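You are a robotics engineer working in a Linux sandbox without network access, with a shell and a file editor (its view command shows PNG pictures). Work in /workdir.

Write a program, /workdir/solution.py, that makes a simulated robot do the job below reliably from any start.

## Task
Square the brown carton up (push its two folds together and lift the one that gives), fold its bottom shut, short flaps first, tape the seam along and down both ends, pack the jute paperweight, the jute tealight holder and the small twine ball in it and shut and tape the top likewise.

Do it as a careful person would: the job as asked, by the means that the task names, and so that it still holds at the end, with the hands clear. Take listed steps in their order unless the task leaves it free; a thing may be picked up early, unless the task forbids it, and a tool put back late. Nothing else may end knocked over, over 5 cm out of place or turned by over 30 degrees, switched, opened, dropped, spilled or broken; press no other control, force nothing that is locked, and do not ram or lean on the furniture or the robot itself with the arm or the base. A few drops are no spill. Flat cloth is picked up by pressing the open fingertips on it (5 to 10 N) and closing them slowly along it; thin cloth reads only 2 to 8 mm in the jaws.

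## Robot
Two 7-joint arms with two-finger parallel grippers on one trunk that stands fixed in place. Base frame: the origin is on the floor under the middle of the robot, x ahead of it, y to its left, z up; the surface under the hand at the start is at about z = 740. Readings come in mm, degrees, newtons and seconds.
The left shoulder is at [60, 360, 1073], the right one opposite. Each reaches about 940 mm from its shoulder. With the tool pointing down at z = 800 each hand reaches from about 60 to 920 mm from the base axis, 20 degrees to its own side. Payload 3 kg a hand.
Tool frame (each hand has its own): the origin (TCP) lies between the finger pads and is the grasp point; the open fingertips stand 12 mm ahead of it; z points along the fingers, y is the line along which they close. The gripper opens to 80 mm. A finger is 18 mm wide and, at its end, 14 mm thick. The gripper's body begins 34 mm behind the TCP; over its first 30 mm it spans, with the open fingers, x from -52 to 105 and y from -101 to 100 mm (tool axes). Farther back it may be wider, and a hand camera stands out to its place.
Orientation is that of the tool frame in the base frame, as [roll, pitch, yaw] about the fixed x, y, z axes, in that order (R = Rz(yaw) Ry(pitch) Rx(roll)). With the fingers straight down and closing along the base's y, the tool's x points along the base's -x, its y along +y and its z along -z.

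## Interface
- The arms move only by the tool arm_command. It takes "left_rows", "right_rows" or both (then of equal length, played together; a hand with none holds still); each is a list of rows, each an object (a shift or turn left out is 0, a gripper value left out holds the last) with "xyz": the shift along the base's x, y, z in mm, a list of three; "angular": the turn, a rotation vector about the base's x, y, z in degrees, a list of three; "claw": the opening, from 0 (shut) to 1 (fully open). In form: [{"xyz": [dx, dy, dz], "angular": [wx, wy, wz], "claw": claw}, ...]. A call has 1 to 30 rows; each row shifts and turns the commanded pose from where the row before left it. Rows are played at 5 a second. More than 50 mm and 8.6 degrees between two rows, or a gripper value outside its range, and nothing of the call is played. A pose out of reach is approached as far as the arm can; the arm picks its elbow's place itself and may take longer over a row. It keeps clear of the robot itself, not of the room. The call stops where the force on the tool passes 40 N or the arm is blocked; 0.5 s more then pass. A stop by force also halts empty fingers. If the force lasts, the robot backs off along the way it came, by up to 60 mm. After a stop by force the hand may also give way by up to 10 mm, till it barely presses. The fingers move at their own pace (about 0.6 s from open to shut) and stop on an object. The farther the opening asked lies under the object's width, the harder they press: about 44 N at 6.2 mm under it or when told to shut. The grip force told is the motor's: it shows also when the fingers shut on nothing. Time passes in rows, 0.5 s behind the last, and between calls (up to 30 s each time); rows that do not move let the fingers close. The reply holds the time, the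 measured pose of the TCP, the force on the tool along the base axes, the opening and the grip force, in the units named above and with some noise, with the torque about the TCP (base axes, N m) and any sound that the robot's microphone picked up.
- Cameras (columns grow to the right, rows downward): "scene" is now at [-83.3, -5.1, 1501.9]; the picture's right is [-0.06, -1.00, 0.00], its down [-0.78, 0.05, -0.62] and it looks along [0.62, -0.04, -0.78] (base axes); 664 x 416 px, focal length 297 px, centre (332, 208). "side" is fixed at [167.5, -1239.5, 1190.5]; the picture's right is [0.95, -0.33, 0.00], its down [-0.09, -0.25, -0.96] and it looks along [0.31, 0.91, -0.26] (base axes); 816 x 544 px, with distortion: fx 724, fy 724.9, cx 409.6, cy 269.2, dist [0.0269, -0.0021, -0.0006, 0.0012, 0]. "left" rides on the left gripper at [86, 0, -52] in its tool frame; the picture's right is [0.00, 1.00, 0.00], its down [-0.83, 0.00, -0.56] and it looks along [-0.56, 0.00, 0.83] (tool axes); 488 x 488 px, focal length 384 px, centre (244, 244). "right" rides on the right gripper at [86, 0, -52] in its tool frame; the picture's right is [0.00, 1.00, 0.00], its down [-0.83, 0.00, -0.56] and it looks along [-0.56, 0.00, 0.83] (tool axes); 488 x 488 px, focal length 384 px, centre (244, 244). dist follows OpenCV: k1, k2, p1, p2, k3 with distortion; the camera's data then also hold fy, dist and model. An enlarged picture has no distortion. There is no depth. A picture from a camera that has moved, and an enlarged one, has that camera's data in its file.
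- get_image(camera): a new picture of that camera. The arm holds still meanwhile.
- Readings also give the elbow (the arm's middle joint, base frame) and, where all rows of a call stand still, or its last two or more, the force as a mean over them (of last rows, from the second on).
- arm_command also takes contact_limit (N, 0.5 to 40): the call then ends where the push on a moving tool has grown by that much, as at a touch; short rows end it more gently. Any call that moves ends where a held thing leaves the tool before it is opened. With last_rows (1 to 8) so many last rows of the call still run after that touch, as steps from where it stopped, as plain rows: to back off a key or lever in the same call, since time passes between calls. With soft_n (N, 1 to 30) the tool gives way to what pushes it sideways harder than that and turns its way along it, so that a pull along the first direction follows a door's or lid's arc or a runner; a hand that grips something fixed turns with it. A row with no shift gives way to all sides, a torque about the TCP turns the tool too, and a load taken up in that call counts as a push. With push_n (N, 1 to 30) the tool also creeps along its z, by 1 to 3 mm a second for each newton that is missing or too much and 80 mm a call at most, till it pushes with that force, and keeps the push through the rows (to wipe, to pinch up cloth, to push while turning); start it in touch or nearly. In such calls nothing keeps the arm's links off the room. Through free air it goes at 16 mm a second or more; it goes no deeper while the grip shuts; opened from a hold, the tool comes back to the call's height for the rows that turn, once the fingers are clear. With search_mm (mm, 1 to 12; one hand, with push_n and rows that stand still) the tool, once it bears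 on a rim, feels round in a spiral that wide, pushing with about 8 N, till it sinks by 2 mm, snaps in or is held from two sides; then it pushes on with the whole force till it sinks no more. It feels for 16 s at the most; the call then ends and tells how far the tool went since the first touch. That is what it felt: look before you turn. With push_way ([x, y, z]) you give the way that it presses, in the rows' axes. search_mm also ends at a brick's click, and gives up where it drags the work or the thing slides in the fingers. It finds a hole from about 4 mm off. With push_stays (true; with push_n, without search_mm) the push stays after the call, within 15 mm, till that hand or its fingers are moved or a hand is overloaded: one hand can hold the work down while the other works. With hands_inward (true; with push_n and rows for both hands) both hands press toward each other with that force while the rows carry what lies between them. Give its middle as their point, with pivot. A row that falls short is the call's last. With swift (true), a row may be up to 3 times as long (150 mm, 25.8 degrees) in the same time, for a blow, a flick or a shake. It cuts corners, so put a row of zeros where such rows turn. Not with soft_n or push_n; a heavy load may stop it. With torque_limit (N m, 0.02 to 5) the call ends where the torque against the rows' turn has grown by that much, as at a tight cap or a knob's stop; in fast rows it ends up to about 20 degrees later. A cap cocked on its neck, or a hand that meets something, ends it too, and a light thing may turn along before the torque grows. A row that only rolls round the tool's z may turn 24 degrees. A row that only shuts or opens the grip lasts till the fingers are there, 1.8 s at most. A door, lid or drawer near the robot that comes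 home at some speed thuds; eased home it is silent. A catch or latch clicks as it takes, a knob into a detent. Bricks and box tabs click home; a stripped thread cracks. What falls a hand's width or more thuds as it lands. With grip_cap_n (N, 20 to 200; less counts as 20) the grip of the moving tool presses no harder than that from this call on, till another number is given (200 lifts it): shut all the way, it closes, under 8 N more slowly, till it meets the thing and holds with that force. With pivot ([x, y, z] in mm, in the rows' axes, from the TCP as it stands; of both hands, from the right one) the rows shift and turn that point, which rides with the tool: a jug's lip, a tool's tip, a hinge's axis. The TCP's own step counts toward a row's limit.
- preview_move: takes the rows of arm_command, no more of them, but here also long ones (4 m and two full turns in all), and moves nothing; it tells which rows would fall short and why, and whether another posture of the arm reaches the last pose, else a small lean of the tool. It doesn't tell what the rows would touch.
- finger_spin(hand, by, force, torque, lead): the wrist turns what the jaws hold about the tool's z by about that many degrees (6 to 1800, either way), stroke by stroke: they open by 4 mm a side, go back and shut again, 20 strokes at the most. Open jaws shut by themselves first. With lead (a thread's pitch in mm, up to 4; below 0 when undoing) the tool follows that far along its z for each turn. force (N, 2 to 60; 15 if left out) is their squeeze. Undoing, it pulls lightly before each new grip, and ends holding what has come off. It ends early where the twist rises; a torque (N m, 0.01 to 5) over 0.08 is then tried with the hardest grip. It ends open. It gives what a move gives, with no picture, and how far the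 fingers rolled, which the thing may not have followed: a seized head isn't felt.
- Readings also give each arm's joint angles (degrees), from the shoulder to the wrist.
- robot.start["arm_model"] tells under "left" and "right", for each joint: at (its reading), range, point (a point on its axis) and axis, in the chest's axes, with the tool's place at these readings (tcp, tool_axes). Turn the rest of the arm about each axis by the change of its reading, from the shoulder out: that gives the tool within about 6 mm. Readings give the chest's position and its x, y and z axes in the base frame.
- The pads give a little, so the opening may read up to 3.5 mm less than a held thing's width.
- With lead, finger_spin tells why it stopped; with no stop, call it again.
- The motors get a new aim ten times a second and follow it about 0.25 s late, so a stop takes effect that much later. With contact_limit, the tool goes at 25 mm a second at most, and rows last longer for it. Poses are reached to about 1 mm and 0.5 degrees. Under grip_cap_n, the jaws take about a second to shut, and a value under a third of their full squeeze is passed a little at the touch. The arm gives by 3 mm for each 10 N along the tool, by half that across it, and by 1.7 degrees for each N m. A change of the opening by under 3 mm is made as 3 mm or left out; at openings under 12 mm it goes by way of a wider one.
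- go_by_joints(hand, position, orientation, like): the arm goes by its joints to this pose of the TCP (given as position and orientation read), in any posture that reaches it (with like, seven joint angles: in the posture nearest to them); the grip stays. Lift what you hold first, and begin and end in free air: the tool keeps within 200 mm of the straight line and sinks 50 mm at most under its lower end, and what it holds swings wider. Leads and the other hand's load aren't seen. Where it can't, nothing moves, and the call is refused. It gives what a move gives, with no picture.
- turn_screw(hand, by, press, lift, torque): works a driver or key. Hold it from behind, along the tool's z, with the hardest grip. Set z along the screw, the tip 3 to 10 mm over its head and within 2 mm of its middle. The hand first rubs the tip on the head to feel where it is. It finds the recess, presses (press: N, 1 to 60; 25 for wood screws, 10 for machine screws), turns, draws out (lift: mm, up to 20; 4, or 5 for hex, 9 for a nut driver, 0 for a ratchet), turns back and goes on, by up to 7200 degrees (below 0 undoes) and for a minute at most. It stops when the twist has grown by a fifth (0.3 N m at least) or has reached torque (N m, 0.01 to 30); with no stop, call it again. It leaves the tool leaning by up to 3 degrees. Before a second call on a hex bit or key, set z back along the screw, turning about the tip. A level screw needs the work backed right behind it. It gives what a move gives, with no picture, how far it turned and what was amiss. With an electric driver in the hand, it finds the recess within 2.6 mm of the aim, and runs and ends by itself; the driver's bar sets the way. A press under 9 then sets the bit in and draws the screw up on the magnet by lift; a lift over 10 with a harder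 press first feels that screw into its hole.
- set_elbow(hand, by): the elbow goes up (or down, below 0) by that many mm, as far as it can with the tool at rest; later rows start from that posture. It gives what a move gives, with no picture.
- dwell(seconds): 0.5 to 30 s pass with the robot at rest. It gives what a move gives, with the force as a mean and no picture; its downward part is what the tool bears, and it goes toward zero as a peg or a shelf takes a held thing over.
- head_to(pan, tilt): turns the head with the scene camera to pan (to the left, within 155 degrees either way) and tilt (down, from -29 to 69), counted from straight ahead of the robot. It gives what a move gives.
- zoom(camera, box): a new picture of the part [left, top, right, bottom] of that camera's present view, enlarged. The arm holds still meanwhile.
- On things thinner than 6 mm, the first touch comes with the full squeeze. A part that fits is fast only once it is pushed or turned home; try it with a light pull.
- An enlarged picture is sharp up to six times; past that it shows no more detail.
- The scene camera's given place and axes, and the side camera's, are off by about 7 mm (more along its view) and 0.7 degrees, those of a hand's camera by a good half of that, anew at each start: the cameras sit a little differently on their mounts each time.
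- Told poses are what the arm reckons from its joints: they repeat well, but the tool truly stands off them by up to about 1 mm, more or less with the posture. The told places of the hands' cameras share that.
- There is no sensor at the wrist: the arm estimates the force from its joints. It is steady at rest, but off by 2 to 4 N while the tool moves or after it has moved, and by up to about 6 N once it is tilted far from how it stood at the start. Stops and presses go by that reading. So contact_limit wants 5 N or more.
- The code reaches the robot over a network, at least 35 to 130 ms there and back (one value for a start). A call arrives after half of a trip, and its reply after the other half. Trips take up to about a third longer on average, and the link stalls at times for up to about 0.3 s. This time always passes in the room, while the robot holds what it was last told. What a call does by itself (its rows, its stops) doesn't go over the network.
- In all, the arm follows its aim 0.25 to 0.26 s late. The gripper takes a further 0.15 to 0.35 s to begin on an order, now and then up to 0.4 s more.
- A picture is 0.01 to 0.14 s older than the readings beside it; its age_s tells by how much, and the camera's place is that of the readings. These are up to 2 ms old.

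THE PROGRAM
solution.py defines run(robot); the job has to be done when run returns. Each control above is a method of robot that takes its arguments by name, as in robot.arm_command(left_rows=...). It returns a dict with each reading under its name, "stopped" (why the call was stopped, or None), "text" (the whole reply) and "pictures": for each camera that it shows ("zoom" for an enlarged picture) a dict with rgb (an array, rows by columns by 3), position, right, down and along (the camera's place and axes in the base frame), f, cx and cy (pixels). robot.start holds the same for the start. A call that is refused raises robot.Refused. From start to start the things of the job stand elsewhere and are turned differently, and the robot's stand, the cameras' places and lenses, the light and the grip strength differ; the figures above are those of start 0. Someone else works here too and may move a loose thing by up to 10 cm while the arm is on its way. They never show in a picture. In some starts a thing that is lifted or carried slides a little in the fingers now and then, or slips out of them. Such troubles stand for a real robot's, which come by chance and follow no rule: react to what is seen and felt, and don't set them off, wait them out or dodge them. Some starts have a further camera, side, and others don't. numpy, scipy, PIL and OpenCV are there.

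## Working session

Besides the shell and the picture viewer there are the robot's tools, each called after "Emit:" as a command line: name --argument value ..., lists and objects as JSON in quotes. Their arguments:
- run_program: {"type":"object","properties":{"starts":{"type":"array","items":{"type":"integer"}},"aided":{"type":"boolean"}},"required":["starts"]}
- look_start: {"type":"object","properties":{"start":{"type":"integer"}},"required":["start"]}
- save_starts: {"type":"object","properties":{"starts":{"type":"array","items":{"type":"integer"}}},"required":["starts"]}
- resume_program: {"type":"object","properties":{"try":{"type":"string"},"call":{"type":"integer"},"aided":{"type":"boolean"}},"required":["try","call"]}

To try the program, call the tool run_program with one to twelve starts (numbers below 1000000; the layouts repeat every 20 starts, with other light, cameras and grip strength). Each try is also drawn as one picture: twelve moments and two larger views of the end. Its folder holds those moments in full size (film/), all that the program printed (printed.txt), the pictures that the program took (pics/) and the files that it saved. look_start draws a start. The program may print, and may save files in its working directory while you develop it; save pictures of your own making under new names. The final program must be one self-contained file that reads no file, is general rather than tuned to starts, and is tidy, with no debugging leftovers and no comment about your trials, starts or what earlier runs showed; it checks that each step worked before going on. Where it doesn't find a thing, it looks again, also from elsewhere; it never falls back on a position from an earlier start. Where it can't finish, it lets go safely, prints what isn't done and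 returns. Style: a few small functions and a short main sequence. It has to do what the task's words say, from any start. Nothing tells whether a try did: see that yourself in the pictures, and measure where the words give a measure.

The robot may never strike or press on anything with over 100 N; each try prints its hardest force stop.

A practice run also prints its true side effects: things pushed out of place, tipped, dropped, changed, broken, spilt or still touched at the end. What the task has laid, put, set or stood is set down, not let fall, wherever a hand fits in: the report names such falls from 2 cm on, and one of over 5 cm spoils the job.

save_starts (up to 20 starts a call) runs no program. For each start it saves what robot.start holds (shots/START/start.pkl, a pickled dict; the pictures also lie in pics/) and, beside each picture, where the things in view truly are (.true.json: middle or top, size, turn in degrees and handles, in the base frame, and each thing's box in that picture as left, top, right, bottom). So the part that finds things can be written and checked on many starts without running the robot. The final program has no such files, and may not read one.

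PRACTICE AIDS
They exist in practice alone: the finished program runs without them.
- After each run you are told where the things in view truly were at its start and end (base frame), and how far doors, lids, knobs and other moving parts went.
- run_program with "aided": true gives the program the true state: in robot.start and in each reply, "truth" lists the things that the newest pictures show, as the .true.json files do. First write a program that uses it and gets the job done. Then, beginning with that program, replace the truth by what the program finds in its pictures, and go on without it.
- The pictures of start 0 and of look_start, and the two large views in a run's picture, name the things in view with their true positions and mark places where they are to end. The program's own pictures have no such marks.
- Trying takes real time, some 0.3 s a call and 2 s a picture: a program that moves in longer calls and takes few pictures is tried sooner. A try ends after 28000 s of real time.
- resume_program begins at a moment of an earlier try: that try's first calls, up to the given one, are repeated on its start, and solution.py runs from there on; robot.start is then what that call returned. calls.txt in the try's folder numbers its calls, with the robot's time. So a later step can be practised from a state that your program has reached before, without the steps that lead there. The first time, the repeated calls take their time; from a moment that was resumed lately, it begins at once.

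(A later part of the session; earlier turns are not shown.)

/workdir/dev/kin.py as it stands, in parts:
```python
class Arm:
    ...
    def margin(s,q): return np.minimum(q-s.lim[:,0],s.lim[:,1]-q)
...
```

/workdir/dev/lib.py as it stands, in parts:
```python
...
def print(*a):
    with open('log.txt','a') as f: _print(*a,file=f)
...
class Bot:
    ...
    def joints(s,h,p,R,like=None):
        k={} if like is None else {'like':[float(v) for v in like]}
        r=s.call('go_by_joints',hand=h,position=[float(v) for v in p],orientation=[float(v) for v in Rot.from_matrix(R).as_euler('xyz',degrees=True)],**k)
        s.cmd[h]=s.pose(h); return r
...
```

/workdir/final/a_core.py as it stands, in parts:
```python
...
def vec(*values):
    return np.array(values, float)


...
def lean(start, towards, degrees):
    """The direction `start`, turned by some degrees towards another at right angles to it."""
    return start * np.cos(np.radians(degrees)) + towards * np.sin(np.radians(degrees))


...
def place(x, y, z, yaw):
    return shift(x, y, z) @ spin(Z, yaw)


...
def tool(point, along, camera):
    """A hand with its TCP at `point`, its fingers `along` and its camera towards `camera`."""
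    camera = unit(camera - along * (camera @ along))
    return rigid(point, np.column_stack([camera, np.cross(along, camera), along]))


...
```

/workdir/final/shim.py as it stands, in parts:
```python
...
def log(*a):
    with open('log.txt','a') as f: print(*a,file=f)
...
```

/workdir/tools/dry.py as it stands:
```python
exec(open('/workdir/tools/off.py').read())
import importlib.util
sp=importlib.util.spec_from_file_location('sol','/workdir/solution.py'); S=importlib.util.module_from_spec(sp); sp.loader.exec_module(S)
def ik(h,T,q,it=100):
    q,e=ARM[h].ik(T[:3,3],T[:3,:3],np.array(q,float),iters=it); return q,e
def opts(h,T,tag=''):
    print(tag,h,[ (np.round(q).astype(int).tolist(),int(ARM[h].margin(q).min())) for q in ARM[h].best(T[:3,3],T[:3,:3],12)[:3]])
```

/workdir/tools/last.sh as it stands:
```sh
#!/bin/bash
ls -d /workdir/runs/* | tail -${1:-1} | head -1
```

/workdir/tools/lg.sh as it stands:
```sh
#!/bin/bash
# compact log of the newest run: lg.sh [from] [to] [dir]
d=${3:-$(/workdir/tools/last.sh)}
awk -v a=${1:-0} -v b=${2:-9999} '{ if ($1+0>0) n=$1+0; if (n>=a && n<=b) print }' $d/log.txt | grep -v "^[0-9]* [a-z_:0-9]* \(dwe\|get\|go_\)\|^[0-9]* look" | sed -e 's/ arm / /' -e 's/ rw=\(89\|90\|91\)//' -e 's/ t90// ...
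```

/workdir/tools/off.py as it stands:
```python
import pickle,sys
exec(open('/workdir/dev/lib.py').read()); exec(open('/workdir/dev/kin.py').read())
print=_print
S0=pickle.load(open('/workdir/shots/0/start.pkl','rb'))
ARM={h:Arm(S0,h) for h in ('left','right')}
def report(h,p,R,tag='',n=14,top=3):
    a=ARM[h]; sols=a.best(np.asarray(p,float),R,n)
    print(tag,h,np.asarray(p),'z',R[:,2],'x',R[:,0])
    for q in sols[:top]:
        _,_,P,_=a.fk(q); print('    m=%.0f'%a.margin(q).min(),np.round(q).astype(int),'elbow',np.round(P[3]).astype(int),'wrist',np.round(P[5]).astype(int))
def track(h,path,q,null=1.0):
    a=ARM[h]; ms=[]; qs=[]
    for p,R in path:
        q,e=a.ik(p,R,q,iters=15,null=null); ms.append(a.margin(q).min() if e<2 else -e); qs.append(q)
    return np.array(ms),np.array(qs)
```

Emit:
run_program --starts '[20,21,22,24,25,26,32,34,38,39]' --aided true

```text
start 20: the program ran to its end; ended at 494 s after 276 calls; force stops 2, the hardest at 43 N; side effects: none; picture: runs/071_start20/film.png
truly, at the start (base frame, mm): jute paperweight middle [496.0, 182.0, 765.0], turned 20.0 degrees; brown carton inside top [503.0, -156.0, 828.0], turned -83.0 degrees; jute tealight holder middle [530.0, 88.0, 769.0], turned 20.0 degrees; small twine ball middle [462.0, 276.0, 770.0], turned 20.0 degrees; project board middle [496.0, 182.0, 744.0], turned 20.0 degrees; brown carton back wall middle [568.0, -319.0, 752.0], turned to 178.0 degrees (shut 90.0, open 0.0); brown carton back top flap middle [661.0, -308.0, 752.0], turned to 0.0 degrees (shut 90.0, open 0.0); brown carton right wall middle [572.0, -354.0, 745.0], turned to 2.0 degrees (shut 90.0, open 0.0); brown carton right top flap middle [661.0, -343.0, 745.0], turned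 to -0.0 degrees (shut 90.0, open 0.0); brown carton back bottom flap middle [474.0, -330.0, 752.0], turned to 0.0 degrees (shut 90.0, open 0.0); brown carton right bottom flap middle [482.0, -365.0, 745.0], turned to -0.0 degrees (shut 90.0, open 0.0); carton leaflet middle [802.0, -151.0, 873.0], turned -77.0 degrees; brown carton front top flap middle [640.0, -139.0, 742.0], turned to 0.0 degrees (shut 90.0, open 0.0); brown carton left wall middle [543.0, -116.0, 749.0], turned to 2.0 degrees (shut 90.0, open 0.0); brown carton left top flap middle [632.0, -105.0, 749.0], turned to 0.0 degrees (shut 90.0, open 0.0); brown carton front bottom flap middle [454.0, -162.0, 742.0], turned to 0.0 degrees (shut 90.0, open 0.0)
truly, at the end (base frame, mm): brown carton middle [330.0, -63.0, 876.0], turned -114.0 degrees; jute paperweight middle [496.0, 182.0, 765.0], turned 20.0 degrees; brown carton inside top [409.0, -98.0, 921.0], turned -114.0 degrees; jute tealight holder middle [530.0, 88.0, 769.0], turned 20.0 degrees; small twine ball middle [462.0, 276.0, 770.0], turned 20.0 degrees; red tape gun middle [483.0, -567.0, 769.0], turned 0.0 degrees; brown carton right wall middle [360.0, -211.0, 876.0], turned to 89.3 degrees (shut 90.0, open 0.0); lining kit tray middle [610.0, 708.0, 758.0], turned -90.0 degrees
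truly, parts that move: brown carton back wall turns from 90 (shut) to 0 (open) degrees: 178 at the start, 49.7 to 178 on the way, 90.7 at the end; brown carton back top flap turns from 90 (shut) to 0 (open) degrees: 0 at the start, -1.1 to 1.5 on the way, 0.4 at the end; brown carton right wall turns from 90 (shut) to 0 (open) degrees: 2 at the start, 2 to 130.3 on the way, 89.3 at the end; brown carton right top flap turns from 90 (shut) to 0 (open) degrees: -0 at the start, -0 to -0 on the way, -0 at the end; brown carton back bottom flap turns from 90 (shut) to 0 (open) degrees: 0 at the start, 0 to 56.8 on the way, 28.1 at the end; brown carton right bottom flap turns from 90 (shut) to 0 (open) degrees: -0 at the start, -0.1 to 126 on the way, 86 at the end; brown carton front top flap turns from 90 (shut) to 0 (open) degrees: 0 at the start, 0 to 4.9 on the way, 0.9 at the end; brown carton left wall turns from 90 (shut) to 0 (open) degrees: 2 at the start, 2 to 130.3 on the way, 89.3 at the end
Trouble: the arm was stopped (stopped in row 9 (right hand): the force on the tool passed its limit at 43 N (the readings are from after the stop); the commanded pose is now the measured one).
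Trouble: the left hand fell short.
Trouble: the arm was stopped (stopped in row 9 (right hand): the force on the tool passed its limit at 40 N (the readings are from after the stop); the commanded pose is now the measured one).
GAVE UP 4

start 21: the program ran to its end; ended at 440 s after 251 calls; force stops 1, the hardest at 50 N; side effects: none; picture: runs/071_start21/film.png
truly, at the start (base frame, mm): brown carton middle [420.0, -90.0, 742.0], turned -90.0 degrees; jute paperweight middle [431.0, 269.0, 765.0], turned -32.0 degrees; brown carton inside top [375.0, -90.0, 828.0], turned -90.0 degrees; jute tealight holder middle [378.0, 184.0, 769.0], turned -32.0 degrees; small twine ball middle [483.0, 354.0, 770.0], turned -32.0 degrees; carton leaflet middle [715.0, -145.0, 873.0], turned -90.0 degrees; brown carton back top flap middle [514.0, -260.0, 752.0], turned to 0.0 degrees (shut 90.0, open 0.0); project board middle [431.0, 269.0, 744.0], turned -32.0 degrees; brown carton back wall middle [420.0, -260.0, 752.0], turned to 178.0 degrees (shut 90.0, open 0.0); brown carton front top flap middle [514.0, -90.0, 742.0], turned to 0.0 degrees (shut 90.0, open 0.0); brown carton left top flap middle [510.0, -55.0, 749.0], turned to 0.0 degrees (shut 90.0, open 0.0); brown carton left wall middle [420.0, -55.0, 749.0], turned to 2.0 degrees (shut 90.0, open 0.0); brown carton back bottom flap middle [326.0, -260.0, 752.0], turned to 0.0 degrees (shut 90.0, open 0.0); brown carton front bottom flap middle [326.0, -90.0, 742.0], turned to 0.0 degrees (shut 90.0, open 0.0); brown carton left bottom flap middle [330.0, -55.0, 749.0], turned to 0.0 degrees (shut 90.0, open 0.0); red tape gun middle [450.0, -479.0, 769.0], turned 0.0 degrees
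truly, at the end (base frame, mm): brown carton middle [309.0, -89.0, 876.0], turned -113.0 degrees; jute paperweight middle [431.0, 269.0, 765.0], turned -32.0 degrees; brown carton inside top [389.0, -122.0, 921.0], turned -113.0 degrees; jute tealight holder middle [378.0, 184.0, 769.0], turned -32.0 degrees; small twine ball middle [483.0, 354.0, 770.0], turned -32.0 degrees; red tape gun middle [450.0, -479.0, 769.0], turned 0.0 degrees; brown carton right wall middle [342.0, -236.0, 876.0], turned to 88.9 degrees (shut 90.0, open 0.0); lining kit tray middle [560.0, 758.0, 758.0], turned -90.0 degrees; brown carton right bottom flap middle [359.0, -197.0, 927.0], turned to 84.7 degrees (shut 90.0, open 0.0)
truly, parts that move: brown carton back top flap turns from 90 (shut) to 0 (open) degrees: 0 at the start, -1.6 to 1.3 on the way, 0.9 at the end; brown carton back wall turns from 90 (shut) to 0 (open) degrees: 178 at the start, 50.3 to 178 on the way, 91.1 at the end; brown carton front top flap turns from 90 (shut) to 0 (open) degrees: 0 at the start, 0 to 7.1 on the way, 0.4 at the end; brown carton left top flap turns from 90 (shut) to 0 (open) degrees: 0 at the start, 0 to 0 on the way, 0 at the end; brown carton left wall turns from 90 (shut) to 0 (open) degrees: 2 at the start, 2 to 129.7 on the way, 88.9 at the end; brown carton back bottom flap turns from 90 (shut) to 0 (open) degrees: 0 at the start, 0 to 41.8 on the way, 15.6 at the end; brown carton front bottom flap turns from 90 (shut) to 0 (open) degrees: 0 at the start, -4.5 to 60.2 on the way, 33.8 at the end; brown carton left bottom flap turns from 90 (shut) to 0 (open) degrees: 0 at the start, -3.5 to 125.7 on the way, 87.2 at the end
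Trouble: the arm was stopped (stopped in row 9 (right hand): the force on the tool passed its limit at 50 N (the readings are from after the stop); the commanded pose is now the measured one).
Trouble: the right hand fell short.
Trouble: the right hand fell short.
GAVE UP 4

start 22: the program ran to its end; ended at 468 s after 274 calls; force stops 1, the hardest at 43 N; side effects: none; picture: runs/071_start22/film.png
truly, at the start (base frame, mm): brown carton middle [409.0, -45.0, 742.0], turned -104.0 degrees; jute paperweight middle [472.0, 290.0, 765.0], turned -45.0 degrees; brown carton inside top [366.0, -34.0, 828.0], turned -104.0 degrees; jute tealight holder middle [401.0, 219.0, 769.0], turned -45.0 degrees; small twine ball middle [542.0, 361.0, 770.0], turned -45.0 degrees; carton leaflet middle [683.0, -96.0, 873.0], turned -89.0 degrees; project board middle [472.0, 290.0, 744.0], turned -45.0 degrees; brown carton front top flap middle [500.0, -68.0, 742.0], turned to 0.0 degrees (shut 90.0, open 0.0); brown carton left top flap middle [505.0, -33.0, 749.0], turned to 0.0 degrees (shut 90.0, open 0.0); brown carton back top flap middle [459.0, -233.0, 752.0], turned to 0.0 degrees (shut 90.0, open 0.0); brown carton left wall middle [418.0, -11.0, 749.0], turned to 2.0 degrees (shut 90.0, open 0.0); red tape gun middle [478.0, -407.0, 769.0], turned -7.0 degrees; brown carton back wall middle [368.0, -210.0, 752.0], turned to 178.0 degrees (shut 90.0, open 0.0); brown carton left bottom flap middle [331.0, 11.0, 749.0], turned to 0.0 degrees (shut 90.0, open 0.0)
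truly, at the end (base frame, mm): brown carton middle [306.0, -80.0, 876.0], turned -112.0 degrees; jute paperweight middle [472.0, 290.0, 765.0], turned -45.0 degrees; brown carton inside top [387.0, -112.0, 921.0], turned -112.0 degrees; jute tealight holder middle [401.0, 219.0, 769.0], turned -45.0 degrees; small twine ball middle [542.0, 361.0, 770.0], turned -45.0 degrees; red tape gun middle [478.0, -407.0, 769.0], turned -7.0 degrees; brown carton right wall middle [342.0, -225.0, 876.0], turned to 89.8 degrees (shut 90.0, open 0.0); brown carton right bottom flap middle [358.0, -185.0, 926.0], turned to 85.9 degrees (shut 90.0, open 0.0); lining kit tray middle [560.0, 808.0, 758.0], turned -90.0 degrees
truly, parts that move: brown carton front top flap turns from 90 (shut) to 0 (open) degrees: 0 at the start, -0.3 to 5.2 on the way, -0.1 at the end; brown carton left top flap turns from 90 (shut) to 0 (open) degrees: 0 at the start, -0.5 to 0 on the way, -0.5 at the end; brown carton back top flap turns from 90 (shut) to 0 (open) degrees: 0 at the start, -1.1 to 5.2 on the way, 0.8 at the end; brown carton left wall turns from 90 (shut) to 0 (open) degrees: 2 at the start, 2 to 128.6 on the way, 89.8 at the end; brown carton back wall turns from 90 (shut) to 0 (open) degrees: 178 at the start, 51.4 to 178 on the way, 90.2 at the end; brown carton left bottom flap turns from 90 (shut) to 0 (open) degrees: 0 at the start, -3.3 to 123.9 on the way, 86.2 at the end; brown carton back bottom flap turns from 90 (shut) to 0 (open) degrees: 0 at the start, 0 to 62.2 on the way, 34 at the end; brown carton right bottom flap turns from 90 (shut) to 0 (open) degrees: -0 at the start, -0.3 to 126.7 on the way, 85.9 at the end
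Trouble: the arm was stopped (stopped in row 9 (right hand): the force on the tool passed its limit at 43 N (the readings are from after the stop); the commanded pose is now the measured one).
Trouble: the left hand fell short.
Trouble: the right hand fell short.
GAVE UP 4

start 24: the program ran to its end; ended at 1259 s after 681 calls; force stops 1, the hardest at 53 N; side effects: none; picture: runs/071_start24/film.png
truly, at the start (base frame, mm): brown carton middle [570.0, -190.0, 742.0], turned -90.0 degrees; jute paperweight middle [720.0, 152.0, 765.0], turned 34.0 degrees; brown carton inside top [525.0, -190.0, 828.0], turned -90.0 degrees; jute tealight holder middle [776.0, 69.0, 769.0], turned 34.0 degrees; small twine ball middle [664.0, 235.0, 770.0], turned 34.0 degrees; brown carton left wall middle [570.0, -155.0, 749.0], turned to 2.0 degrees (shut 90.0, open 0.0); brown carton back wall middle [570.0, -360.0, 752.0], turned to 178.0 degrees (shut 90.0, open 0.0); brown carton front top flap middle [664.0, -190.0, 742.0], turned to 0.0 degrees (shut 90.0, open 0.0); brown carton left top flap middle [660.0, -155.0, 749.0], turned to 0.0 degrees (shut 90.0, open 0.0); brown carton front bottom flap middle [476.0, -190.0, 742.0], turned to 0.0 degrees (shut 90.0, open 0.0); brown carton left bottom flap middle [480.0, -155.0, 749.0], turned to 0.0 degrees (shut 90.0, open 0.0); brown carton back top flap middle [664.0, -360.0, 752.0], turned to 0.0 degrees (shut 90.0, open 0.0); brown carton back bottom flap middle [476.0, -360.0, 752.0], turned to 0.0 degrees (shut 90.0, open 0.0); brown carton right wall middle [570.0, -395.0, 745.0], turned to 2.0 degrees (shut 90.0, open 0.0); brown carton right top flap middle [660.0, -395.0, 745.0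], turned to -0.0 degrees (shut 90.0, open 0.0); brown carton right bottom flap middle [480.0, -395.0, 745.0], turned to -0.0 degrees (shut 90.0, open 0.0)
truly, at the end (base frame, mm): brown carton middle [550.0, -225.0, 792.0], turned -103.0 degrees; jute paperweight middle [507.0, -120.0, 764.0], turned -13.0 degrees; brown carton inside top [465.0, -205.0, 748.0], turned -103.0 degrees; jute tealight holder middle [471.0, -289.0, 767.0], turned 32.0 degrees; small twine ball middle [484.0, -213.0, 764.0], turned 54.0 degrees; red tape gun middle [600.0, -579.0, 769.0], turned 0.0 degrees; brown carton right top flap middle [447.0, -282.0, 839.0], turned to 90.0 degrees (shut 90.0, open 0.0); brown carton right wall middle [437.0, -324.0, 792.0], turned to 89.9 degrees (shut 90.0, open 0.0); brown carton front top flap middle [508.0, -215.0, 843.0], turned to 90.1 degrees (shut 90.0, open 0.0); brown carton right bottom flap middle [447.0, -282.0, 745.0], turned to 89.7 degrees (shut 90.0, open 0.0); brown carton back top flap middle [423.0, -195.0, 843.0], turned to 90.3 degrees (shut 90.0, open 0.0)
truly, parts that move: brown carton left wall turns from 90 (shut) to 0 (open) degrees: 2 at the start, 2 to 130.5 on the way, 89.9 at the end; brown carton back wall turns from 90 (shut) to 0 (open) degrees: 178 at the start, 49.5 to 178 on the way, 90.1 at the end; brown carton front top flap turns from 90 (shut) to 0 (open) degrees: 0 at the start, -0.3 to 90.3 on the way, 90.1 at the end; brown carton left top flap turns from 90 (shut) to 0 (open) degrees: 0 at the start, -1.1 to 123 on the way, 90 at the end; brown carton front bottom flap turns from 90 (shut) to 0 (open) degrees: 0 at the start, 0 to 90.3 on the way, 90 at the end; brown carton left bottom flap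 turns from 90 (shut) to 0 (open) degrees: 0 at the start, -3.5 to 122.2 on the way, 89.7 at the end; brown carton back top flap turns from 90 (shut) to 0 (open) degrees: 0 at the start, -0.9 to 90.3 on the way, 90.3 at the end; brown carton back bottom flap turns from 90 (shut) to 0 (open) degrees: 0 at the start, -1.4 to 90.3 on the way, 90 at the end
Trouble: the small twine ball was missed.
Trouble: the arm was stopped (stopped in row 9 (right hand): the force on the tool passed its limit at 53 N (the readings are from after the stop); the commanded pose is now the measured one).
Trouble: the tape has a gap.

start 25: the program ran to its end; ended at 633 s after 358 calls; force stops 5, the hardest at 50 N; side effects: none; picture: runs/071_start25/film.png
truly, at the start (base frame, mm): brown carton middle [637.0, -209.0, 742.0], turned -89.0 degrees; jute paperweight middle [703.0, 113.0, 765.0], turned -158.0 degrees; brown carton inside top [592.0, -210.0, 828.0], turned -89.0 degrees; jute tealight holder middle [666.0, 206.0, 769.0], turned -158.0 degrees; small twine ball middle [741.0, 21.0, 770.0], turned -158.0 degrees; brown carton back bottom flap middle [546.0, -381.0, 752.0], turned to 0.0 degrees (shut 90.0, open 0.0); brown carton front bottom flap middle [543.0, -211.0, 742.0], turned to 0.0 degrees (shut 90.0, open 0.0); brown carton right bottom flap middle [550.0, -416.0, 745.0], turned to -0.0 degrees (shut 90.0, open 0.0); brown carton left bottom flap middle [546.0, -176.0, 749.0], turned to 0.0 degrees (shut 90.0, open 0.0); brown carton back wall middle [640.0, -379.0, 752.0], turned to 178.0 degrees (shut 90.0, open 0.0); project board middle [703.0, 113.0, 744.0], turned -158.0 degrees; brown carton left wall middle [636.0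, -174.0, 749.0], turned to 2.0 degrees (shut 90.0, open 0.0); brown carton back top flap middle [733.0, -377.0, 752.0], turned to 0.0 degrees (shut 90.0, open 0.0); brown carton front top flap middle [730.0, -208.0, 742.0], turned to 0.0 degrees (shut 90.0, open 0.0); brown carton left top flap middle [726.0, -173.0, 749.0], turned to 0.0 degrees (shut 90.0, open 0.0)
truly, at the end (base frame, mm): brown carton middle [534.0, -124.0, 876.0], turned -139.0 degrees; jute paperweight middle [703.0, 113.0, 765.0], turned -158.0 degrees; brown carton inside top [592.0, -189.0, 921.0], turned -139.0 degrees; jute tealight holder middle [666.0, 206.0, 769.0], turned -158.0 degrees; small twine ball middle [741.0, 21.0, 770.0], turned -158.0 degrees; brown carton right wall middle [498.0, -272.0, 876.0], turned to 87.8 degrees (shut 90.0, open 0.0); brown carton right bottom flap middle [531.0, -244.0, 923.0], turned to 89.9 degrees (shut 90.0, open 0.0)
truly, parts that move: brown carton back bottom flap turns from 90 (shut) to 0 (open) degrees: 0 at the start, -1.2 to 90.3 on the way, 90.2 at the end; brown carton front bottom flap turns from 90 (shut) to 0 (open) degrees: 0 at the start, -2 to 90.3 on the way, 90.2 at the end; brown carton right bottom flap turns from 90 (shut) to 0 (open) degrees: -0 at the start, -0.2 to 120 on the way, 89.9 at the end; brown carton left bottom flap turns from 90 (shut) to 0 (open) degrees: 0 at the start, -4.4 to 126.1 on the way, 89.9 at the end; brown carton back wall turns from 90 (shut) to 0 (open) degrees: 178 at the start, 54.9 to 178 on the way, 92.2 at the end; brown carton left wall turns from 90 (shut) to 0 (open) degrees: 2 at the start, 2 to 125.1 on the way, 87.8 at the end; brown carton back top flap turns from 90 (shut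) to 0 (open) degrees: 0 at the start, -0.8 to 1.6 on the way, 1.2 at the end; brown carton front top flap turns from 90 (shut) to 0 (open) degrees: 0 at the start, -0.7 to 1.2 on the way, -0.5 at the end
Trouble: the gun was not put down.
Trouble: the arm was stopped (stopped in row 12 (right hand): the force on the tool passed its limit at 50 N (the readings are from after the stop); the commanded pose is now the measured one).
Trouble: the arm was stopped (stopped in row 12 (right hand): the force on the tool passed its limit at 40 N (the readings are from after the stop); the commanded pose is now the measured one).
GAVE UP 5

start 26: the program ran to its end; ended at 1005 s after 516 calls; force stops 3, the hardest at 59 N; side effects: none; picture: runs/071_start26/film.png
truly, at the start (base frame, mm): jute paperweight middle [419.0, 121.0, 765.0], turned -8.0 degrees; brown carton inside top [364.0, -213.0, 828.0], turned -67.0 degrees; jute tealight holder middle [405.0, 22.0, 769.0], turned -8.0 degrees; small twine ball middle [432.0, 220.0, 770.0], turned -8.0 degrees; brown carton back top flap middle [559.0, -314.0, 752.0], turned to 0.0 degrees (shut 90.0, open 0.0); brown carton right top flap middle [569.0, -348.0, 745.0], turned to -0.0 degrees (shut 90.0, open 0.0); brown carton back wall middle [473.0, -352.0, 752.0], turned to 178.0 degrees (shut 90.0, open 0.0); brown carton right wall middle [487.0, -384.0, 745.0], turned to 2.0 degrees (shut 90.0, open 0.0); carton leaflet middle [771.0, -118.0, 873.0], turned -87.0 degrees; brown carton back bottom flap middle [387.0, -389.0, 752.0], turned to 0.0 degrees (shut 90.0, open 0.0); brown carton right bottom flap middle [404.0, -420.0, 745.0], turned to -0.0 degrees (shut 90.0, open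 0.0); red tape gun middle [512.0, -570.0, 769.0], turned 11.0 degrees; brown carton front top flap middle [491.0, -158.0, 742.0], turned to 0.0 degrees (shut 90.0, open 0.0); brown carton left top flap middle [474.0, -128.0, 749.0], turned to 0.0 degrees (shut 90.0, open 0.0); brown carton left wall middle [391.0, -163.0, 749.0], turned to 2.0 degrees (shut 90.0, open 0.0); project board middle [419.0, 121.0, 744.0], turned -8.0 degrees
truly, at the end (base frame, mm): brown carton middle [493.0, -285.0, 792.0], turned -120.0 degrees; jute paperweight middle [486.0, -173.0, 764.0], turned -30.0 degrees; brown carton inside top [418.0, -241.0, 748.0], turned -120.0 degrees; jute tealight holder middle [403.0, -325.0, 767.0], turned -7.0 degrees; small twine ball middle [438.0, -256.0, 764.0], turned -9.0 degrees; red tape gun middle [512.0, -572.0, 769.0], turned 12.0 degrees; brown carton right top flap middle [379.0, -310.0, 844.0], turned to 84.3 degrees (shut 90.0, open 0.0); brown carton right wall middle [357.0, -347.0, 793.0], turned to 90.0 degrees (shut 90.0, open 0.0); brown carton front top flap middle [478.0, -276.0, 882.0], turned to 24.7 degrees (shut 90.0, open 0.0); lining kit tray middle [610.0, 658.0, 758.0], turned -90.0 degrees; brown carton back top flap middle [359.0, -207.0, 883.0], turned to 24.8 degrees (shut 90.0, open 0.0); brown carton right bottom flap middle [379.0, -309.0, 746.0], turned to 89.7 degrees (shut 90.0, open 0.0)
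truly, parts that move: brown carton back top flap turns from 90 (shut) to 0 (open) degrees: 0 at the start, -3.1 to 61.2 on the way, 24.8 at the end; brown carton right top flap turns from 90 (shut) to 0 (open) degrees: -0 at the start, -1.9 to 124.5 on the way, 84.3 at the end; brown carton back wall turns from 90 (shut) to 0 (open) degrees: 178 at the start, 50.1 to 178 on the way, 90 at the end; brown carton right wall turns from 90 (shut) to 0 (open) degrees: 2 at the start, 2 to 129.9 on the way, 90 at the end; brown carton back bottom flap turns from 90 (shut) to 0 (open) degrees: 0 at the start, 0 to 90.2 on the way, 89.9 at the end; brown carton right bottom flap turns from 90 (shut) to 0 (open) degrees: -0 at the start, -0 to 123.6 on the way, 89.7 at the end; brown carton front top flap turns from 90 (shut) to 0 (open) degrees: 0 at the start, -0.3 to 50.3 on the way, 24.7 at the end; brown carton left top flap turns from 90 (shut) to 0 (open) degrees: 0 at the start, -1.4 to 123.6 on the way, 84.3 at the end
Trouble: the arm was stopped (stopped in row 9 (right hand): the force on the tool passed its limit at 50 N (the readings are from after the stop); the commanded pose is now the measured one).
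Trouble: the arm was stopped (stopped in row 8 (right hand): the force on the tool passed its limit at 40 N (the readings are from after the stop); the commanded pose is now the measured one).
Trouble: the arm was stopped (stopped in row 9 (right hand): the force on the tool passed its limit at 59 N (the readings are from after the stop); the commanded pose is now the measured one).
GAVE UP 13

start 32: the program ran to its end; ended at 458 s after 249 calls; force stops 1, the hardest at 47 N; side effects: none; picture: runs/071_start32/film.png
truly, at the start (base frame, mm): jute paperweight middle [551.0, 145.0, 765.0], turned -92.0 degrees; brown carton inside top [375.0, -140.0, 828.0], turned -90.0 degrees; jute tealight holder middle [451.0, 148.0, 769.0], turned -92.0 degrees; small twine ball middle [651.0, 142.0, 770.0], turned -92.0 degrees; brown carton back top flap middle [514.0, -310.0, 752.0], turned to 0.0 degrees (shut 90.0, open 0.0); brown carton front top flap middle [514.0, -140.0, 742.0], turned to 0.0 degrees (shut 90.0, open 0.0); brown carton back wall middle [420.0, -310.0, 752.0], turned to 178.0 degrees (shut 90.0, open 0.0); brown carton left top flap middle [510.0, -105.0, 749.0], turned to 0.0 degrees (shut 90.0, open 0.0); carton leaflet middle [715.0, -195.0, 873.0], turned -90.0 degrees; brown carton left wall middle [420.0, -105.0, 749.0], turned to 2.0 degrees (shut 90.0, open 0.0); brown carton right top flap middle [510.0, -345.0, 745.0], turned to -0.0 degrees (shut 90.0, open 0.0); project board middle [551.0, 145.0, 744.0], turned -92.0 degrees; brown carton right wall middle [420.0, -345.0, 745.0], turned to 2.0 degrees (shut 90.0, open 0.0); brown carton back bottom flap middle [326.0, -310.0, 752.0], turned to 0.0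 degrees (shut 90.0, open 0.0); brown carton front bottom flap middle [326.0, -140.0, 742.0], turned to 0.0 degrees (shut 90.0, open 0.0); brown carton left bottom flap middle [330.0, -105.0, 749.0], turned to 0.0 degrees (shut 90.0, open 0.0)
truly, at the end (base frame, mm): brown carton middle [308.0, -87.0, 876.0], turned -109.0 degrees; jute paperweight middle [551.0, 145.0, 765.0], turned -92.0 degrees; brown carton inside top [390.0, -115.0, 921.0], turned -109.0 degrees; jute tealight holder middle [451.0, 148.0, 769.0], turned -92.0 degrees; small twine ball middle [651.0, 142.0, 770.0], turned -92.0 degrees; red tape gun middle [450.0, -529.0, 769.0], turned 0.0 degrees; lining kit tray middle [560.0, 708.0, 758.0], turned -90.0 degrees; brown carton right wall middle [351.0, -231.0, 876.0], turned to 89.2 degrees (shut 90.0, open 0.0); brown carton right bottom flap middle [365.0, -191.0, 927.0], turned to 85.0 degrees (shut 90.0, open 0.0)
truly, parts that move: brown carton back top flap turns from 90 (shut) to 0 (open) degrees: 0 at the start, -0.6 to 1.5 on the way, 0.9 at the end; brown carton front top flap turns from 90 (shut) to 0 (open) degrees: 0 at the start, 0 to 6 on the way, 1.1 at the end; brown carton back wall turns from 90 (shut) to 0 (open) degrees: 178 at the start, 51 to 178 on the way, 90.8 at the end; brown carton left top flap turns from 90 (shut) to 0 (open) degrees: 0 at the start, 0 to 0 on the way, 0 at the end; brown carton left wall turns from 90 (shut) to 0 (open) degrees: 2 at the start, 2 to 129 on the way, 89.2 at the end; brown carton right top flap turns from 90 (shut) to 0 (open) degrees: -0 at the start, -0 to -0 on the way, -0 at the end; brown carton right wall turns from 90 (shut) to 0 (open) degrees: 2 at the start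, 2 to 129 on the way, 89.2 at the end; brown carton back bottom flap turns from 90 (shut) to 0 (open) degrees: 0 at the start, 0 to 53.7 on the way, 20.6 at the end
Trouble: the arm was stopped (stopped in row 9 (right hand): the force on the tool passed its limit at 47 N (the readings are from after the stop); the commanded pose is now the measured one).
Trouble: the left hand fell short.
Trouble: the right hand fell short.
GAVE UP 4

start 34: the program ran to its end; ended at 927 s after 490 calls; force stops 2, the hardest at 80 N; side effects: none; picture: runs/071_start34/film.png
truly, at the start (base frame, mm): brown carton middle [520.0, -90.0, 742.0], turned -90.0 degrees; jute paperweight middle [578.0, 245.0, 765.0], turned 76.0 degrees; brown carton inside top [475.0, -90.0, 828.0], turned -90.0 degrees; jute tealight holder middle [675.0, 220.0, 769.0], turned 76.0 degrees; small twine ball middle [481.0, 270.0, 770.0], turned 76.0 degrees; brown carton back top flap middle [614.0, -260.0, 752.0], turned to 0.0 degrees (shut 90.0, open 0.0); carton leaflet middle [815.0, -145.0, 873.0], turned -90.0 degrees; brown carton back wall middle [520.0, -260.0, 752.0], turned to 178.0 degrees (shut 90.0, open 0.0); brown carton front top flap middle [614.0, -90.0, 742.0], turned to 0.0 degrees (shut 90.0, open 0.0); brown carton left top flap middle [610.0, -55.0, 749.0], turned to 0.0 degrees (shut 90.0, open 0.0); brown carton left wall middle [520.0, -55.0, 749.0], turned to 2.0 degrees (shut 90.0, open 0.0); project board middle [578.0, 245.0, 744.0], turned 76.0 degrees; brown carton back bottom flap middle [426.0, -260.0, 752.0], turned to 0.0 degrees (shut 90.0, open 0.0); brown carton front bottom flap middle [426.0, -90.0, 742.0], turned to 0.0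 degrees (shut 90.0, open 0.0); brown carton left bottom flap middle [430.0, -55.0, 749.0], turned to 0.0 degrees (shut 90.0, open 0.0); red tape gun middle [550.0, -479.0, 769.0], turned 0.0 degrees
truly, at the end (base frame, mm): brown carton middle [495.0, -193.0, 792.0], turned -114.0 degrees; jute paperweight middle [469.0, -80.0, 764.0], turned 157.0 degrees; brown carton inside top [416.0, -158.0, 748.0], turned -114.0 degrees; jute tealight holder middle [413.0, -238.0, 767.0], turned 66.0 degrees; small twine ball middle [434.0, -170.0, 764.0], turned 66.0 degrees; red tape gun middle [551.0, -480.0, 769.0], turned 0.0 degrees; brown carton right wall middle [367.0, -270.0, 793.0], turned to 89.7 degrees (shut 90.0, open 0.0); brown carton right top flap middle [384.0, -231.0, 842.0], turned to 86.0 degrees (shut 90.0, open 0.0)
truly, parts that move: brown carton back top flap turns from 90 (shut) to 0 (open) degrees: 0 at the start, -4.3 to 60.3 on the way, 33.3 at the end; brown carton back wall turns from 90 (shut) to 0 (open) degrees: 178 at the start, 49.9 to 178 on the way, 90.3 at the end; brown carton front top flap turns from 90 (shut) to 0 (open) degrees: 0 at the start, 0 to 45.9 on the way, 17.7 at the end; brown carton left top flap turns from 90 (shut) to 0 (open) degrees: 0 at the start, -1.2 to 122.7 on the way, 85.3 at the end; brown carton left wall turns from 90 (shut) to 0 (open) degrees: 2 at the start, 2 to 130.1 on the way, 89.7 at the end; brown carton back bottom flap turns from 90 (shut) to 0 (open) degrees: 0 at the start, -0.8 to 90.3 on the way, 89.9 at the end; brown carton front bottom flap turns from 90 (shut) to 0 (open) degrees: 0 at the start, -3.4 to 90.3 on the way, 89.9 at the end; brown carton left bottom flap turns from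 90 (shut) to 0 (open) degrees: 0 at the start, -2.8 to 124.3 on the way, 89.7 at the end
Trouble: the arm was stopped (stopped in row 9 (right hand): the force on the tool passed its limit at 48 N (the readings are from after the stop); the commanded pose is now the measured one).
Trouble: the arm was stopped (stopped in row 9 (right hand): the force on the tool passed its limit at 80 N (the readings are from after the stop); the commanded pose is now the measured one).
Trouble: the right hand fell short.
GAVE UP 13

start 38: the program ran to its end; ended at 494 s after 277 calls; force stops 1, the hardest at 48 N; side effects: none; picture: runs/071_start38/film.png
truly, at the start (base frame, mm): jute paperweight middle [526.0, 142.0, 765.0], turned 110.0 degrees; brown carton inside top [459.0, -153.0, 828.0], turned -88.0 degrees; jute tealight holder middle [620.0, 176.0, 769.0], turned 110.0 degrees; small twine ball middle [432.0, 107.0, 770.0], turned 110.0 degrees; brown carton back top flap middle [602.0, -319.0, 752.0], turned to 0.0 degrees (shut 90.0, open 0.0); brown carton back wall middle [508.0, -321.0, 752.0], turned to 178.0 degrees (shut 90.0, open 0.0); carton leaflet middle [779.0, -210.0, 873.0], turned -88.0 degrees; brown carton right top flap middle [599.0, -354.0, 745.0], turned to -0.0 degrees (shut 90.0, open 0.0); project board middle [526.0, 142.0, 744.0], turned 110.0 degrees; brown carton right wall middle [509.0, -357.0, 745.0], turned to 2.0 degrees (shut 90.0, open 0.0); brown carton front top flap middle [597.0, -149.0, 742.0], turned to 0.0 degrees (shut 90.0, open 0.0); brown carton left top flap middle [592.0, -114.0, 749.0], turned to 0.0 degrees (shut 90.0, open 0.0); brown carton back bottom flap middle [414.0, -324.0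, 752.0], turned to 0.0 degrees (shut 90.0, open 0.0); brown carton left wall middle [502.0, -116.0, 749.0], turned to 2.0 degrees (shut 90.0, open 0.0); brown carton right bottom flap middle [419.0, -359.0, 745.0], turned to -0.0 degrees (shut 90.0, open 0.0); brown carton front bottom flap middle [409.0, -154.0, 742.0], turned to 0.0 degrees (shut 90.0, open 0.0)
truly, at the end (base frame, mm): brown carton middle [333.0, -114.0, 876.0], turned -116.0 degrees; jute paperweight middle [526.0, 142.0, 765.0], turned 110.0 degrees; brown carton inside top [411.0, -152.0, 921.0], turned -116.0 degrees; jute tealight holder middle [620.0, 176.0, 769.0], turned 110.0 degrees; small twine ball middle [432.0, 107.0, 770.0], turned 110.0 degrees; red tape gun middle [477.0, -538.0, 769.0], turned 17.0 degrees; brown carton right wall middle [357.0, -262.0, 876.0], turned to 89.2 degrees (shut 90.0, open 0.0); brown carton right bottom flap middle [376.0, -224.0, 927.0], turned to 84.9 degrees (shut 90.0, open 0.0); lining kit tray middle [610.0, 658.0, 758.0], turned -90.0 degrees; brown carton back bottom flap middle [474.0, -186.0, 968.0], turned to 20.5 degrees (shut 90.0, open 0.0); brown carton right top flap middle [356.0, -262.0, 787.0], turned to -0.0 degrees (shut 90.0, open 0.0)
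truly, parts that move: brown carton back top flap turns from 90 (shut) to 0 (open) degrees: 0 at the start, -1 to 1.4 on the way, 1 at the end; brown carton back wall turns from 90 (shut) to 0 (open) degrees: 178 at the start, 49.7 to 178 on the way, 90.8 at the end; brown carton right top flap turns from 90 (shut) to 0 (open) degrees: -0 at the start, -0 to -0 on the way, -0 at the end; brown carton right wall turns from 90 (shut) to 0 (open) degrees: 2 at the start, 2 to 130.3 on the way, 89.2 at the end; brown carton front top flap turns from 90 (shut) to 0 (open) degrees: 0 at the start, 0 to 5.6 on the way, 0.7 at the end; brown carton left top flap turns from 90 (shut) to 0 (open) degrees: 0 at the start, 0 to 0 on the way, 0 at the end; brown carton back bottom flap turns from 90 (shut) to 0 (open) degrees: 0 at the start, -0.3 to 41.2 on the way, 20.5 at the end; brown carton left wall turns from 90 (shut) to 0 (open) degrees: 2 at the start, 2 to 130.3 on the way, 89.2 at the end
Trouble: the arm was stopped (stopped in row 9 (right hand): the force on the tool passed its limit at 48 N (the readings are from after the stop); the commanded pose is now the measured one).
Trouble: the right hand fell short.
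Trouble: the right hand fell short.
GAVE UP 4

start 39: the program ran to its end; ended at 956 s after 520 calls; force stops 3, the hardest at 57 N; side effects: none; picture: runs/071_start39/film.png
truly, at the start (base frame, mm): brown carton middle [561.0, -79.0, 742.0], turned -95.0 degrees; jute paperweight middle [667.0, 205.0, 765.0], turned 102.0 degrees; brown carton inside top [517.0, -75.0, 828.0], turned -95.0 degrees; jute tealight holder middle [765.0, 226.0, 769.0], turned 102.0 degrees; small twine ball middle [569.0, 185.0, 770.0], turned 102.0 degrees; brown carton back wall middle [548.0, -248.0, 752.0], turned to 178.0 degrees (shut 90.0, open 0.0); brown carton back bottom flap middle [454.0, -240.0, 752.0], turned to 0.0 degrees (shut 90.0, open 0.0); brown carton right bottom flap middle [455.0, -276.0, 745.0], turned to -0.0 degrees (shut 90.0, open 0.0); brown carton back top flap middle [641.0, -255.0, 752.0], turned to 0.0 degrees (shut 90.0, open 0.0); brown carton front bottom flap middle [468.0, -71.0, 742.0], turned to 0.0 degrees (shut 90.0, open 0.0); brown carton left wall middle [564.0, -44.0, 749.0], turned to 2.0 degrees (shut 90.0, open 0.0); brown carton left bottom flap middle [475.0, -36.0, 749.0], turned to 0.0 degrees (shut 90.0, open 0.0); brown carton front top flap middle [655.0, -86.0, 742.0], turned to 0.0 degrees (shut 90.0, open 0.0); brown carton left top flap middle [654.0, -51.0, 749.0], turned to 0.0 degrees (shut 90.0, open 0.0); project board middle [667.0, 205.0, 744.0], turned 102.0 degrees; carton leaflet middle [822.0, -151.0, 873.0], turned -101.0 degrees
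truly, at the end (base frame, mm): brown carton middle [509.0, -199.0, 792.0], turned -120.0 degrees; jute paperweight middle [493.0, -90.0, 764.0], turned 151.0 degrees; brown carton inside top [434.0, -156.0, 748.0], turned -120.0 degrees; jute tealight holder middle [417.0, -243.0, 767.0], turned 83.0 degrees; small twine ball middle [452.0, -172.0, 764.0], turned 88.0 degrees; red tape gun middle [545.0, -554.0, 769.0], turned 4.0 degrees; brown carton right wall middle [372.0, -262.0, 793.0], turned to 89.4 degrees (shut 90.0, open 0.0); brown carton right top flap middle [394.0, -225.0, 843.0], turned to 85.1 degrees (shut 90.0, open 0.0)
truly, parts that move: brown carton back wall turns from 90 (shut) to 0 (open) degrees: 178 at the start, 50 to 178 on the way, 90.6 at the end; brown carton back bottom flap turns from 90 (shut) to 0 (open) degrees: 0 at the start, -1.2 to 90.3 on the way, 89.9 at the end; brown carton right bottom flap turns from 90 (shut) to 0 (open) degrees: -0 at the start, -0 to 123.8 on the way, 89.7 at the end; brown carton back top flap turns from 90 (shut) to 0 (open) degrees: 0 at the start, -1.8 to 60.7 on the way, 24 at the end; brown carton front bottom flap turns from 90 (shut) to 0 (open) degrees: 0 at the start, -1.8 to 90.3 on the way, 89.9 at the end; brown carton left wall turns from 90 (shut) to 0 (open) degrees: 2 at the start, 2 to 130 on the way, 89.4 at the end; brown carton left bottom flap turns from 90 (shut) to 0 (open) degrees: 0 at the start, -3.1 to 123.6 on the way, 89.7 at the end; brown carton front top flap turns from 90 (shut) to 0 (open) degrees: 0 at the start, 0 to 49.3 on the way, 24.6 at the end
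Trouble: the arm was stopped (stopped in row 9 (right hand): the force on the tool passed its limit at 47 N (the readings are from after the stop); the commanded pose is now the measured one).
Trouble: the arm was stopped (stopped in row 9 (right hand): the force on the tool passed its limit at 53 N (the readings are from after the stop); the commanded pose is now the measured one).
Trouble: the arm was stopped (stopped in row 8 (right hand): the force on the tool passed its limit at 57 N (the readings are from after the stop); the commanded pose is now the measured one).
GAVE UP 13
```

```bash
cd /workdir; for r in 071_start21 071_start34; do echo "-- $r"; n=$(grep -m1 -B1 TROUBLE runs/$r/log.txt | head -1 | cut -d' ' -f1); tools/lg.sh $((n-14)) $n runs/$r | sed -e 's/pap\[.*twi\[[^]]*\]//' | cut -c1-150; done
```

```text
-- 071_start21
   fit folded carton 0.63 [ 385. -172.  923.  -91.   -2.] err [-0.5 -0.5 -3.8 -0.9 -2.5]
178 fold_long_flaps:717 L[301 -9 1032] F[1 0 0] w32.2 | lbf=76 rbf=74 C[298 -171 876] y-90
179 fold_long_flaps:718 R[364 -171 1073] F[-2 -1 1] w80.0 
180 fold_long_flaps:719 R[364 -171 937] F[-1 -1 3] w79.8 | lbf=92 rbf=92 C[298 -171 876] y-90
181 pinch:710 L[299 -67 993] F[0 1 -1] w32.2 
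182 pinch:711 L[299 -67 993] F[0 1 -1] w3.4 
183 fold:715 L[341 -67 980] F[-3 0 3] w3.4 | Fbf=37 lbf=92 rbf=92 C[300 -171 876] y-91
184 fold_long_flaps:722 R[402 -369 1131] F[-1 1 1] w80.0 | Fbf=37 lbf=86 rbf=86 C[300 -172 876] y-90
185 fold_long_flaps:723 R[469 -335 1034] F[1 0 0] w31.9 | Fbf=37 lbf=86 rbf=86 C[300 -172 877] y-90
186 pinch:710 R[470 -277 994] F[3 -2 1] w31.9 
187 pinch:711 R[470 -278 994] F[4 -2 0] w3.4 | Fbf=38 lbf=86 rbf=86 C[298 -171 877] y-91
188 fold:715 L[357 -68 960] F[-3 -1 3] w3.4 | Fbf=59 lbf=88 rbf=88 C[298 -171 877] y-91
189 fold:715 R[419 -278 977] F[3 -3 9] w8.8 | bbf=40 Fbf=60 Ftf=5 lbf=88 rbf=88 C[294 -170 876] y-92 STOP stopped in row 9 (right hand): the force on 
TROUBLE the was stopped (stopped in row 9 (right hand): the force on the tool passed its limit at 50 N (the readings are from after the stop); the com
-- 071_start34
   fit folded carton 0.62 [ 401. -191.  839.  -89.   -2.] err [-0.4  0.6 -4.7  1.2 -2. ]
417 fold_long_flaps:717 L[310 -33 950] F[-1 -2 -2] w32.0 | ltf=76 rtf=74 rw=88  C[488 -188 792] y-90
418 fold_long_flaps:718 R[381 -190 988] F[-1 1 1] w80.0 
419 fold_long_flaps:719 R[381 -191 854] F[-1 0 2] w79.8 | ltf=92 rtf=92 rw=88  C[488 -188 792] y-90
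420 pinch:710 L[311 -90 910] F[-1 -1 -1] w32.0 | ltf=93 rtf=92 rw=88  C[488 -188 792] y-90
421 pinch:711 L[311 -90 910] F[0 -3 -1] w3.4 | ltf=93 rtf=92 rw=88  C[487 -184 792] y-89
422 fold:715 L[352 -89 896] F[-2 -1 0] w3.4 | btf=38 ltf=93 rtf=92 rw=88  C[487 -184 792] y-89
423 fold_long_flaps:722 R[427 -388 1046] F[1 0 0] w80.0 | btf=38 ltf=83 rw=88  C[487 -184 792] y-89
424 fold_long_flaps:723 R[492 -350 950] F[-2 0 2] w31.6 
425 pinch:710 R[489 -292 910] F[-1 -1 3] w31.6 
426 pinch:711 R[490 -292 910] F[0 0 2] w3.4 
427 fold:715 L[370 -87 879] F[-3 4 10] w3.9 | btf=57 ltf=86 rw=88  C[488 -185 792] y-89
428 fold:715 R[444 -296 895] F[0 -1 7] w8.5 | btf=59 Ftf=38 ltf=88 rw=88  C[486 -189 793] y-91 STOP stopped in row 9 (right hand): the for
TROUBLE the was stopped (stopped in row 9 (right hand): the force on the tool passed its limit at 48 N (the readings are from after the stop); the com
```

```bash
cd /workdir && cat > /tmp/f2.py <<'P'
exec(open('/workdir/tools/dry.py').read())
import re,glob
X,Y,Z=np.eye(3)
def lp(side,angle,ln,u):
    flap=S.lean(Z,-side*Y,angle); along=S.lean(-flap,-side*X,ln)
    return S.tool(S.vec(u*side,87*side,0)+66*flap,along,side*flap-X)
for d in sorted(glob.glob('/workdir/runs/066*')+glob.glob('/workdir/runs/065*')):
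    J={int(l.split()[0]):[eval(x) for x in re.findall(r'\[[^]]*\]',l)] for l in open(d+'/joints.txt')}
    L=[l for l in open(d+'/log.txt') if re.match(r'\d+ fold_long_flaps:\d+ dwe',l)]
    out=[]
    for l in L:
        c=int(l.split()[0]); q=J[c]; q0=J[c-2]
        p=[list(map(int,x.split())) for x in re.findall(r'[LR]\[([^]]*)\]',l)][:2]
        out.append('%s q6 L%d..%d R%d..%d'%(np.mean(p,0).astype(int),q0[0][5],q[0][5],J[c-4][1][5],q[1][5]))
    print(d[-11:],' | '.join(out))
P
python3 /tmp/f2.py
```

```text
065_start10 [ 544 -149  945] q6 L62..85 R70..70 | [ 446 -356 1012] q6 L42..33 R64..64 | [ 546 -168  862] q6 L49..73 R68..75 | [ 448 -364  970] q6 L32..25 R64..65
065_start11 [ 384 -170  946] q6 L55..87 R68..73 | [ 368 -365 1012] q6 L33..24 R64..64 | [ 386 -193  862] q6 L49..72 R65..84 | [ 367 -377  970] q6 L21..13 R64..64
065_start12 [ 385 -170  946] q6 L54..88 R68..72 | [ 367 -366 1012] q6 L33..24 R64..64
/065_start3 [ 389 -170  946] q6 L54..87 R68..74 | [ 368 -366 1012] q6 L33..24 R64..64 | [ 391 -183  862] q6 L53..78 R63..83 | [ 371 -372  970] q6 L22..14 R65..64
/065_start8 [ 587 -151  945] q6 L62..84 R71..69 | [ 468 -357 1012] q6 L45..37 R64..65
/065_start9 [ 498 -220  945] q6 L55..79 R75..75 | [ 424 -390 1012] q6 L41..33 R64..65 | [ 499 -239  861] q6 L39..64 R73..81 | [ 425 -400  971] q6 L32..25 R64..65
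066_start13 [ 450 -201  948] q6 L56..80 R72..76 | [ 400 -382 1012] q6 L37..29 R64..64 | [ 456 -222  861] q6 L44..67 R69..82 | [ 403 -392  970] q6 L27..19 R65..64
066_start14 [ 402 -172  944] q6 L56..87 R69..74 | [ 377 -367 1012] q6 L34..26 R64..64
066_start15 [ 385 -181  946] q6 L54..87 R69..73 | [ 367 -372 1012] q6 L33..24 R65..64 | [ 381 -191  862] q6 L52..77 R65..83 | [ 366 -376  971] q6 L21..13 R64..64
066_start16 [ 386 -169  945] q6 L54..87 R68..73 | [ 368 -366 1013] q6 L33..24 R64..64 | [ 388 -189  862] q6 L53..78 R64..83 | [ 369 -375  970] q6 L22..13 R65..64
066_start17 [ 445 -201  945] q6 L56..82 R72..75 | [ 398 -382 1012] q6 L36..28 R64..64 | [ 450 -217  862] q6 L45..68 R69..83 | [ 400 -389  971] q6 L26..19 R64..64
066_start18 [ 384 -217  946] q6 L52..82 R72..75 | [ 367 -390 1012] q6 L34..25 R65..64 | [ 387 -236  863] q6 L45..68 R68..85 | [ 368 -399  970] q6 L24..16 R64..65
066_start19 
/066_start8 [ 586 -152  944] q6 L61..83 R71..68 | [ 468 -357 1012] q6 L45..37 R64..64 | [ 589 -169  862] q6 L47..73 R68..72 | [ 470 -365  970] q6 L37..30 R64..64
```

```bash
cd /workdir && cat > /tmp/f2.py <<'P'
exec(open('/workdir/tools/dry.py').read())
import re,glob
X,Y,Z=np.eye(3)
def lp(side,angle,ln,u,back=0):
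    flap=S.lean(Z,-side*Y,angle); al=S.lean(-flap,-side*X,ln)
    return S.tool(S.vec(u*side,87*side,0)+66*flap-back*al,al,side*flap-X)
d='/workdir/runs/071_start21'
J={int(l.split()[0]):[eval(x) for x in re.findall(r'\[[^]]*\]',l)] for l in open(d+'/joints.txt')}
print(J[178][0],J[182][0],J[185][1],J[187][1])
for x,y in ((385,-170),(385,-240),(500,-245),(590,-170)):
  for z in (927,843.5):
    box=S.place(x,y,z,-90); o=[]
    for ln,u in ((55,104),(60,108),(65,106)):
        for h,s,q in (('left',-1,J[182][0]),('right',1,J[187][1])):
            ms=[]
            for a,b in ((0,70),(0,0),(20,0),(40,0),(60,0),(75,0),(45,130)):
                q,e=ik(h,box@lp(s,a,ln,u,b),q); m=ARM[h].margin(q); ms.append((m.min() if e<2 else -e,int(m.argmin())+1,a,b))
            o.append('%s%d: %3d q%d a%d'%(h[0],ln,*min(ms)[:3]))
    print(x,y,z,' | '.join(o))
P
python3 /tmp/f2.py
```

```text
[38.4, -25.1, 13.9, 158.6, 96.6, 35.8, -118.6] [39.4, -10.5, 18.9, 149.8, 109.7, 30.4, -129.8] [-8.1, -11.2, -9.2, 143.4, 52.3, 76.7, 47.7] [-3.6, -8.7, -4.6, 147.4, 60.1, 68.4, 45.0]
385 -170 927 l55:  14 q4 a0 | r55:   2 q4 a75 | l60:  13 q4 a0 | r60:   5 q4 a75 | l65:  12 q4 a0 | r65:   8 q4 a75
385 -170 843.5 l55:  16 q4 a0 | r55:   6 q4 a45 | l60:  14 q4 a0 | r60:  11 q4 a60 | l65:  13 q4 a0 | r65:  13 q4 a60
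385 -240 927 l55:  25 q4 a0 | r55:   6 q4 a75 | l60:  23 q4 a0 | r60:  10 q4 a75 | l65:  22 q4 a0 | r65:  13 q4 a75
385 -240 843.5 l55:  27 q4 a0 | r55:  12 q4 a60 | l60:  24 q4 a0 | r60:  15 q4 a60 | l65:  23 q4 a0 | r65:  18 q4 a60
500 -245 927 l55:  38 q4 a0 | r55:  24 q4 a75 | l60:  36 q4 a0 | r60:  27 q4 a75 | l65:  35 q4 a0 | r65:  30 q4 a75
500 -245 843.5 l55:  39 q4 a0 | r55:  29 q4 a60 | l60:  37 q4 a0 | r60:  32 q4 a60 | l65:  36 q4 a0 | r65:  35 q4 a60
590 -170 927 l55:  42 q4 a0 | r55:  37 q4 a75 | l60:  41 q4 a0 | r60:  39 q4 a75 | l65:  40 q4 a0 | r65:  42 q4 a75
590 -170 843.5 l55:  42 q4 a0 | r55:  38 q4 a45 | l60:  42 q4 a0 | r60:  43 q4 a45 | l65:  41 q4 a0 | r65:  47 q4 a75
```

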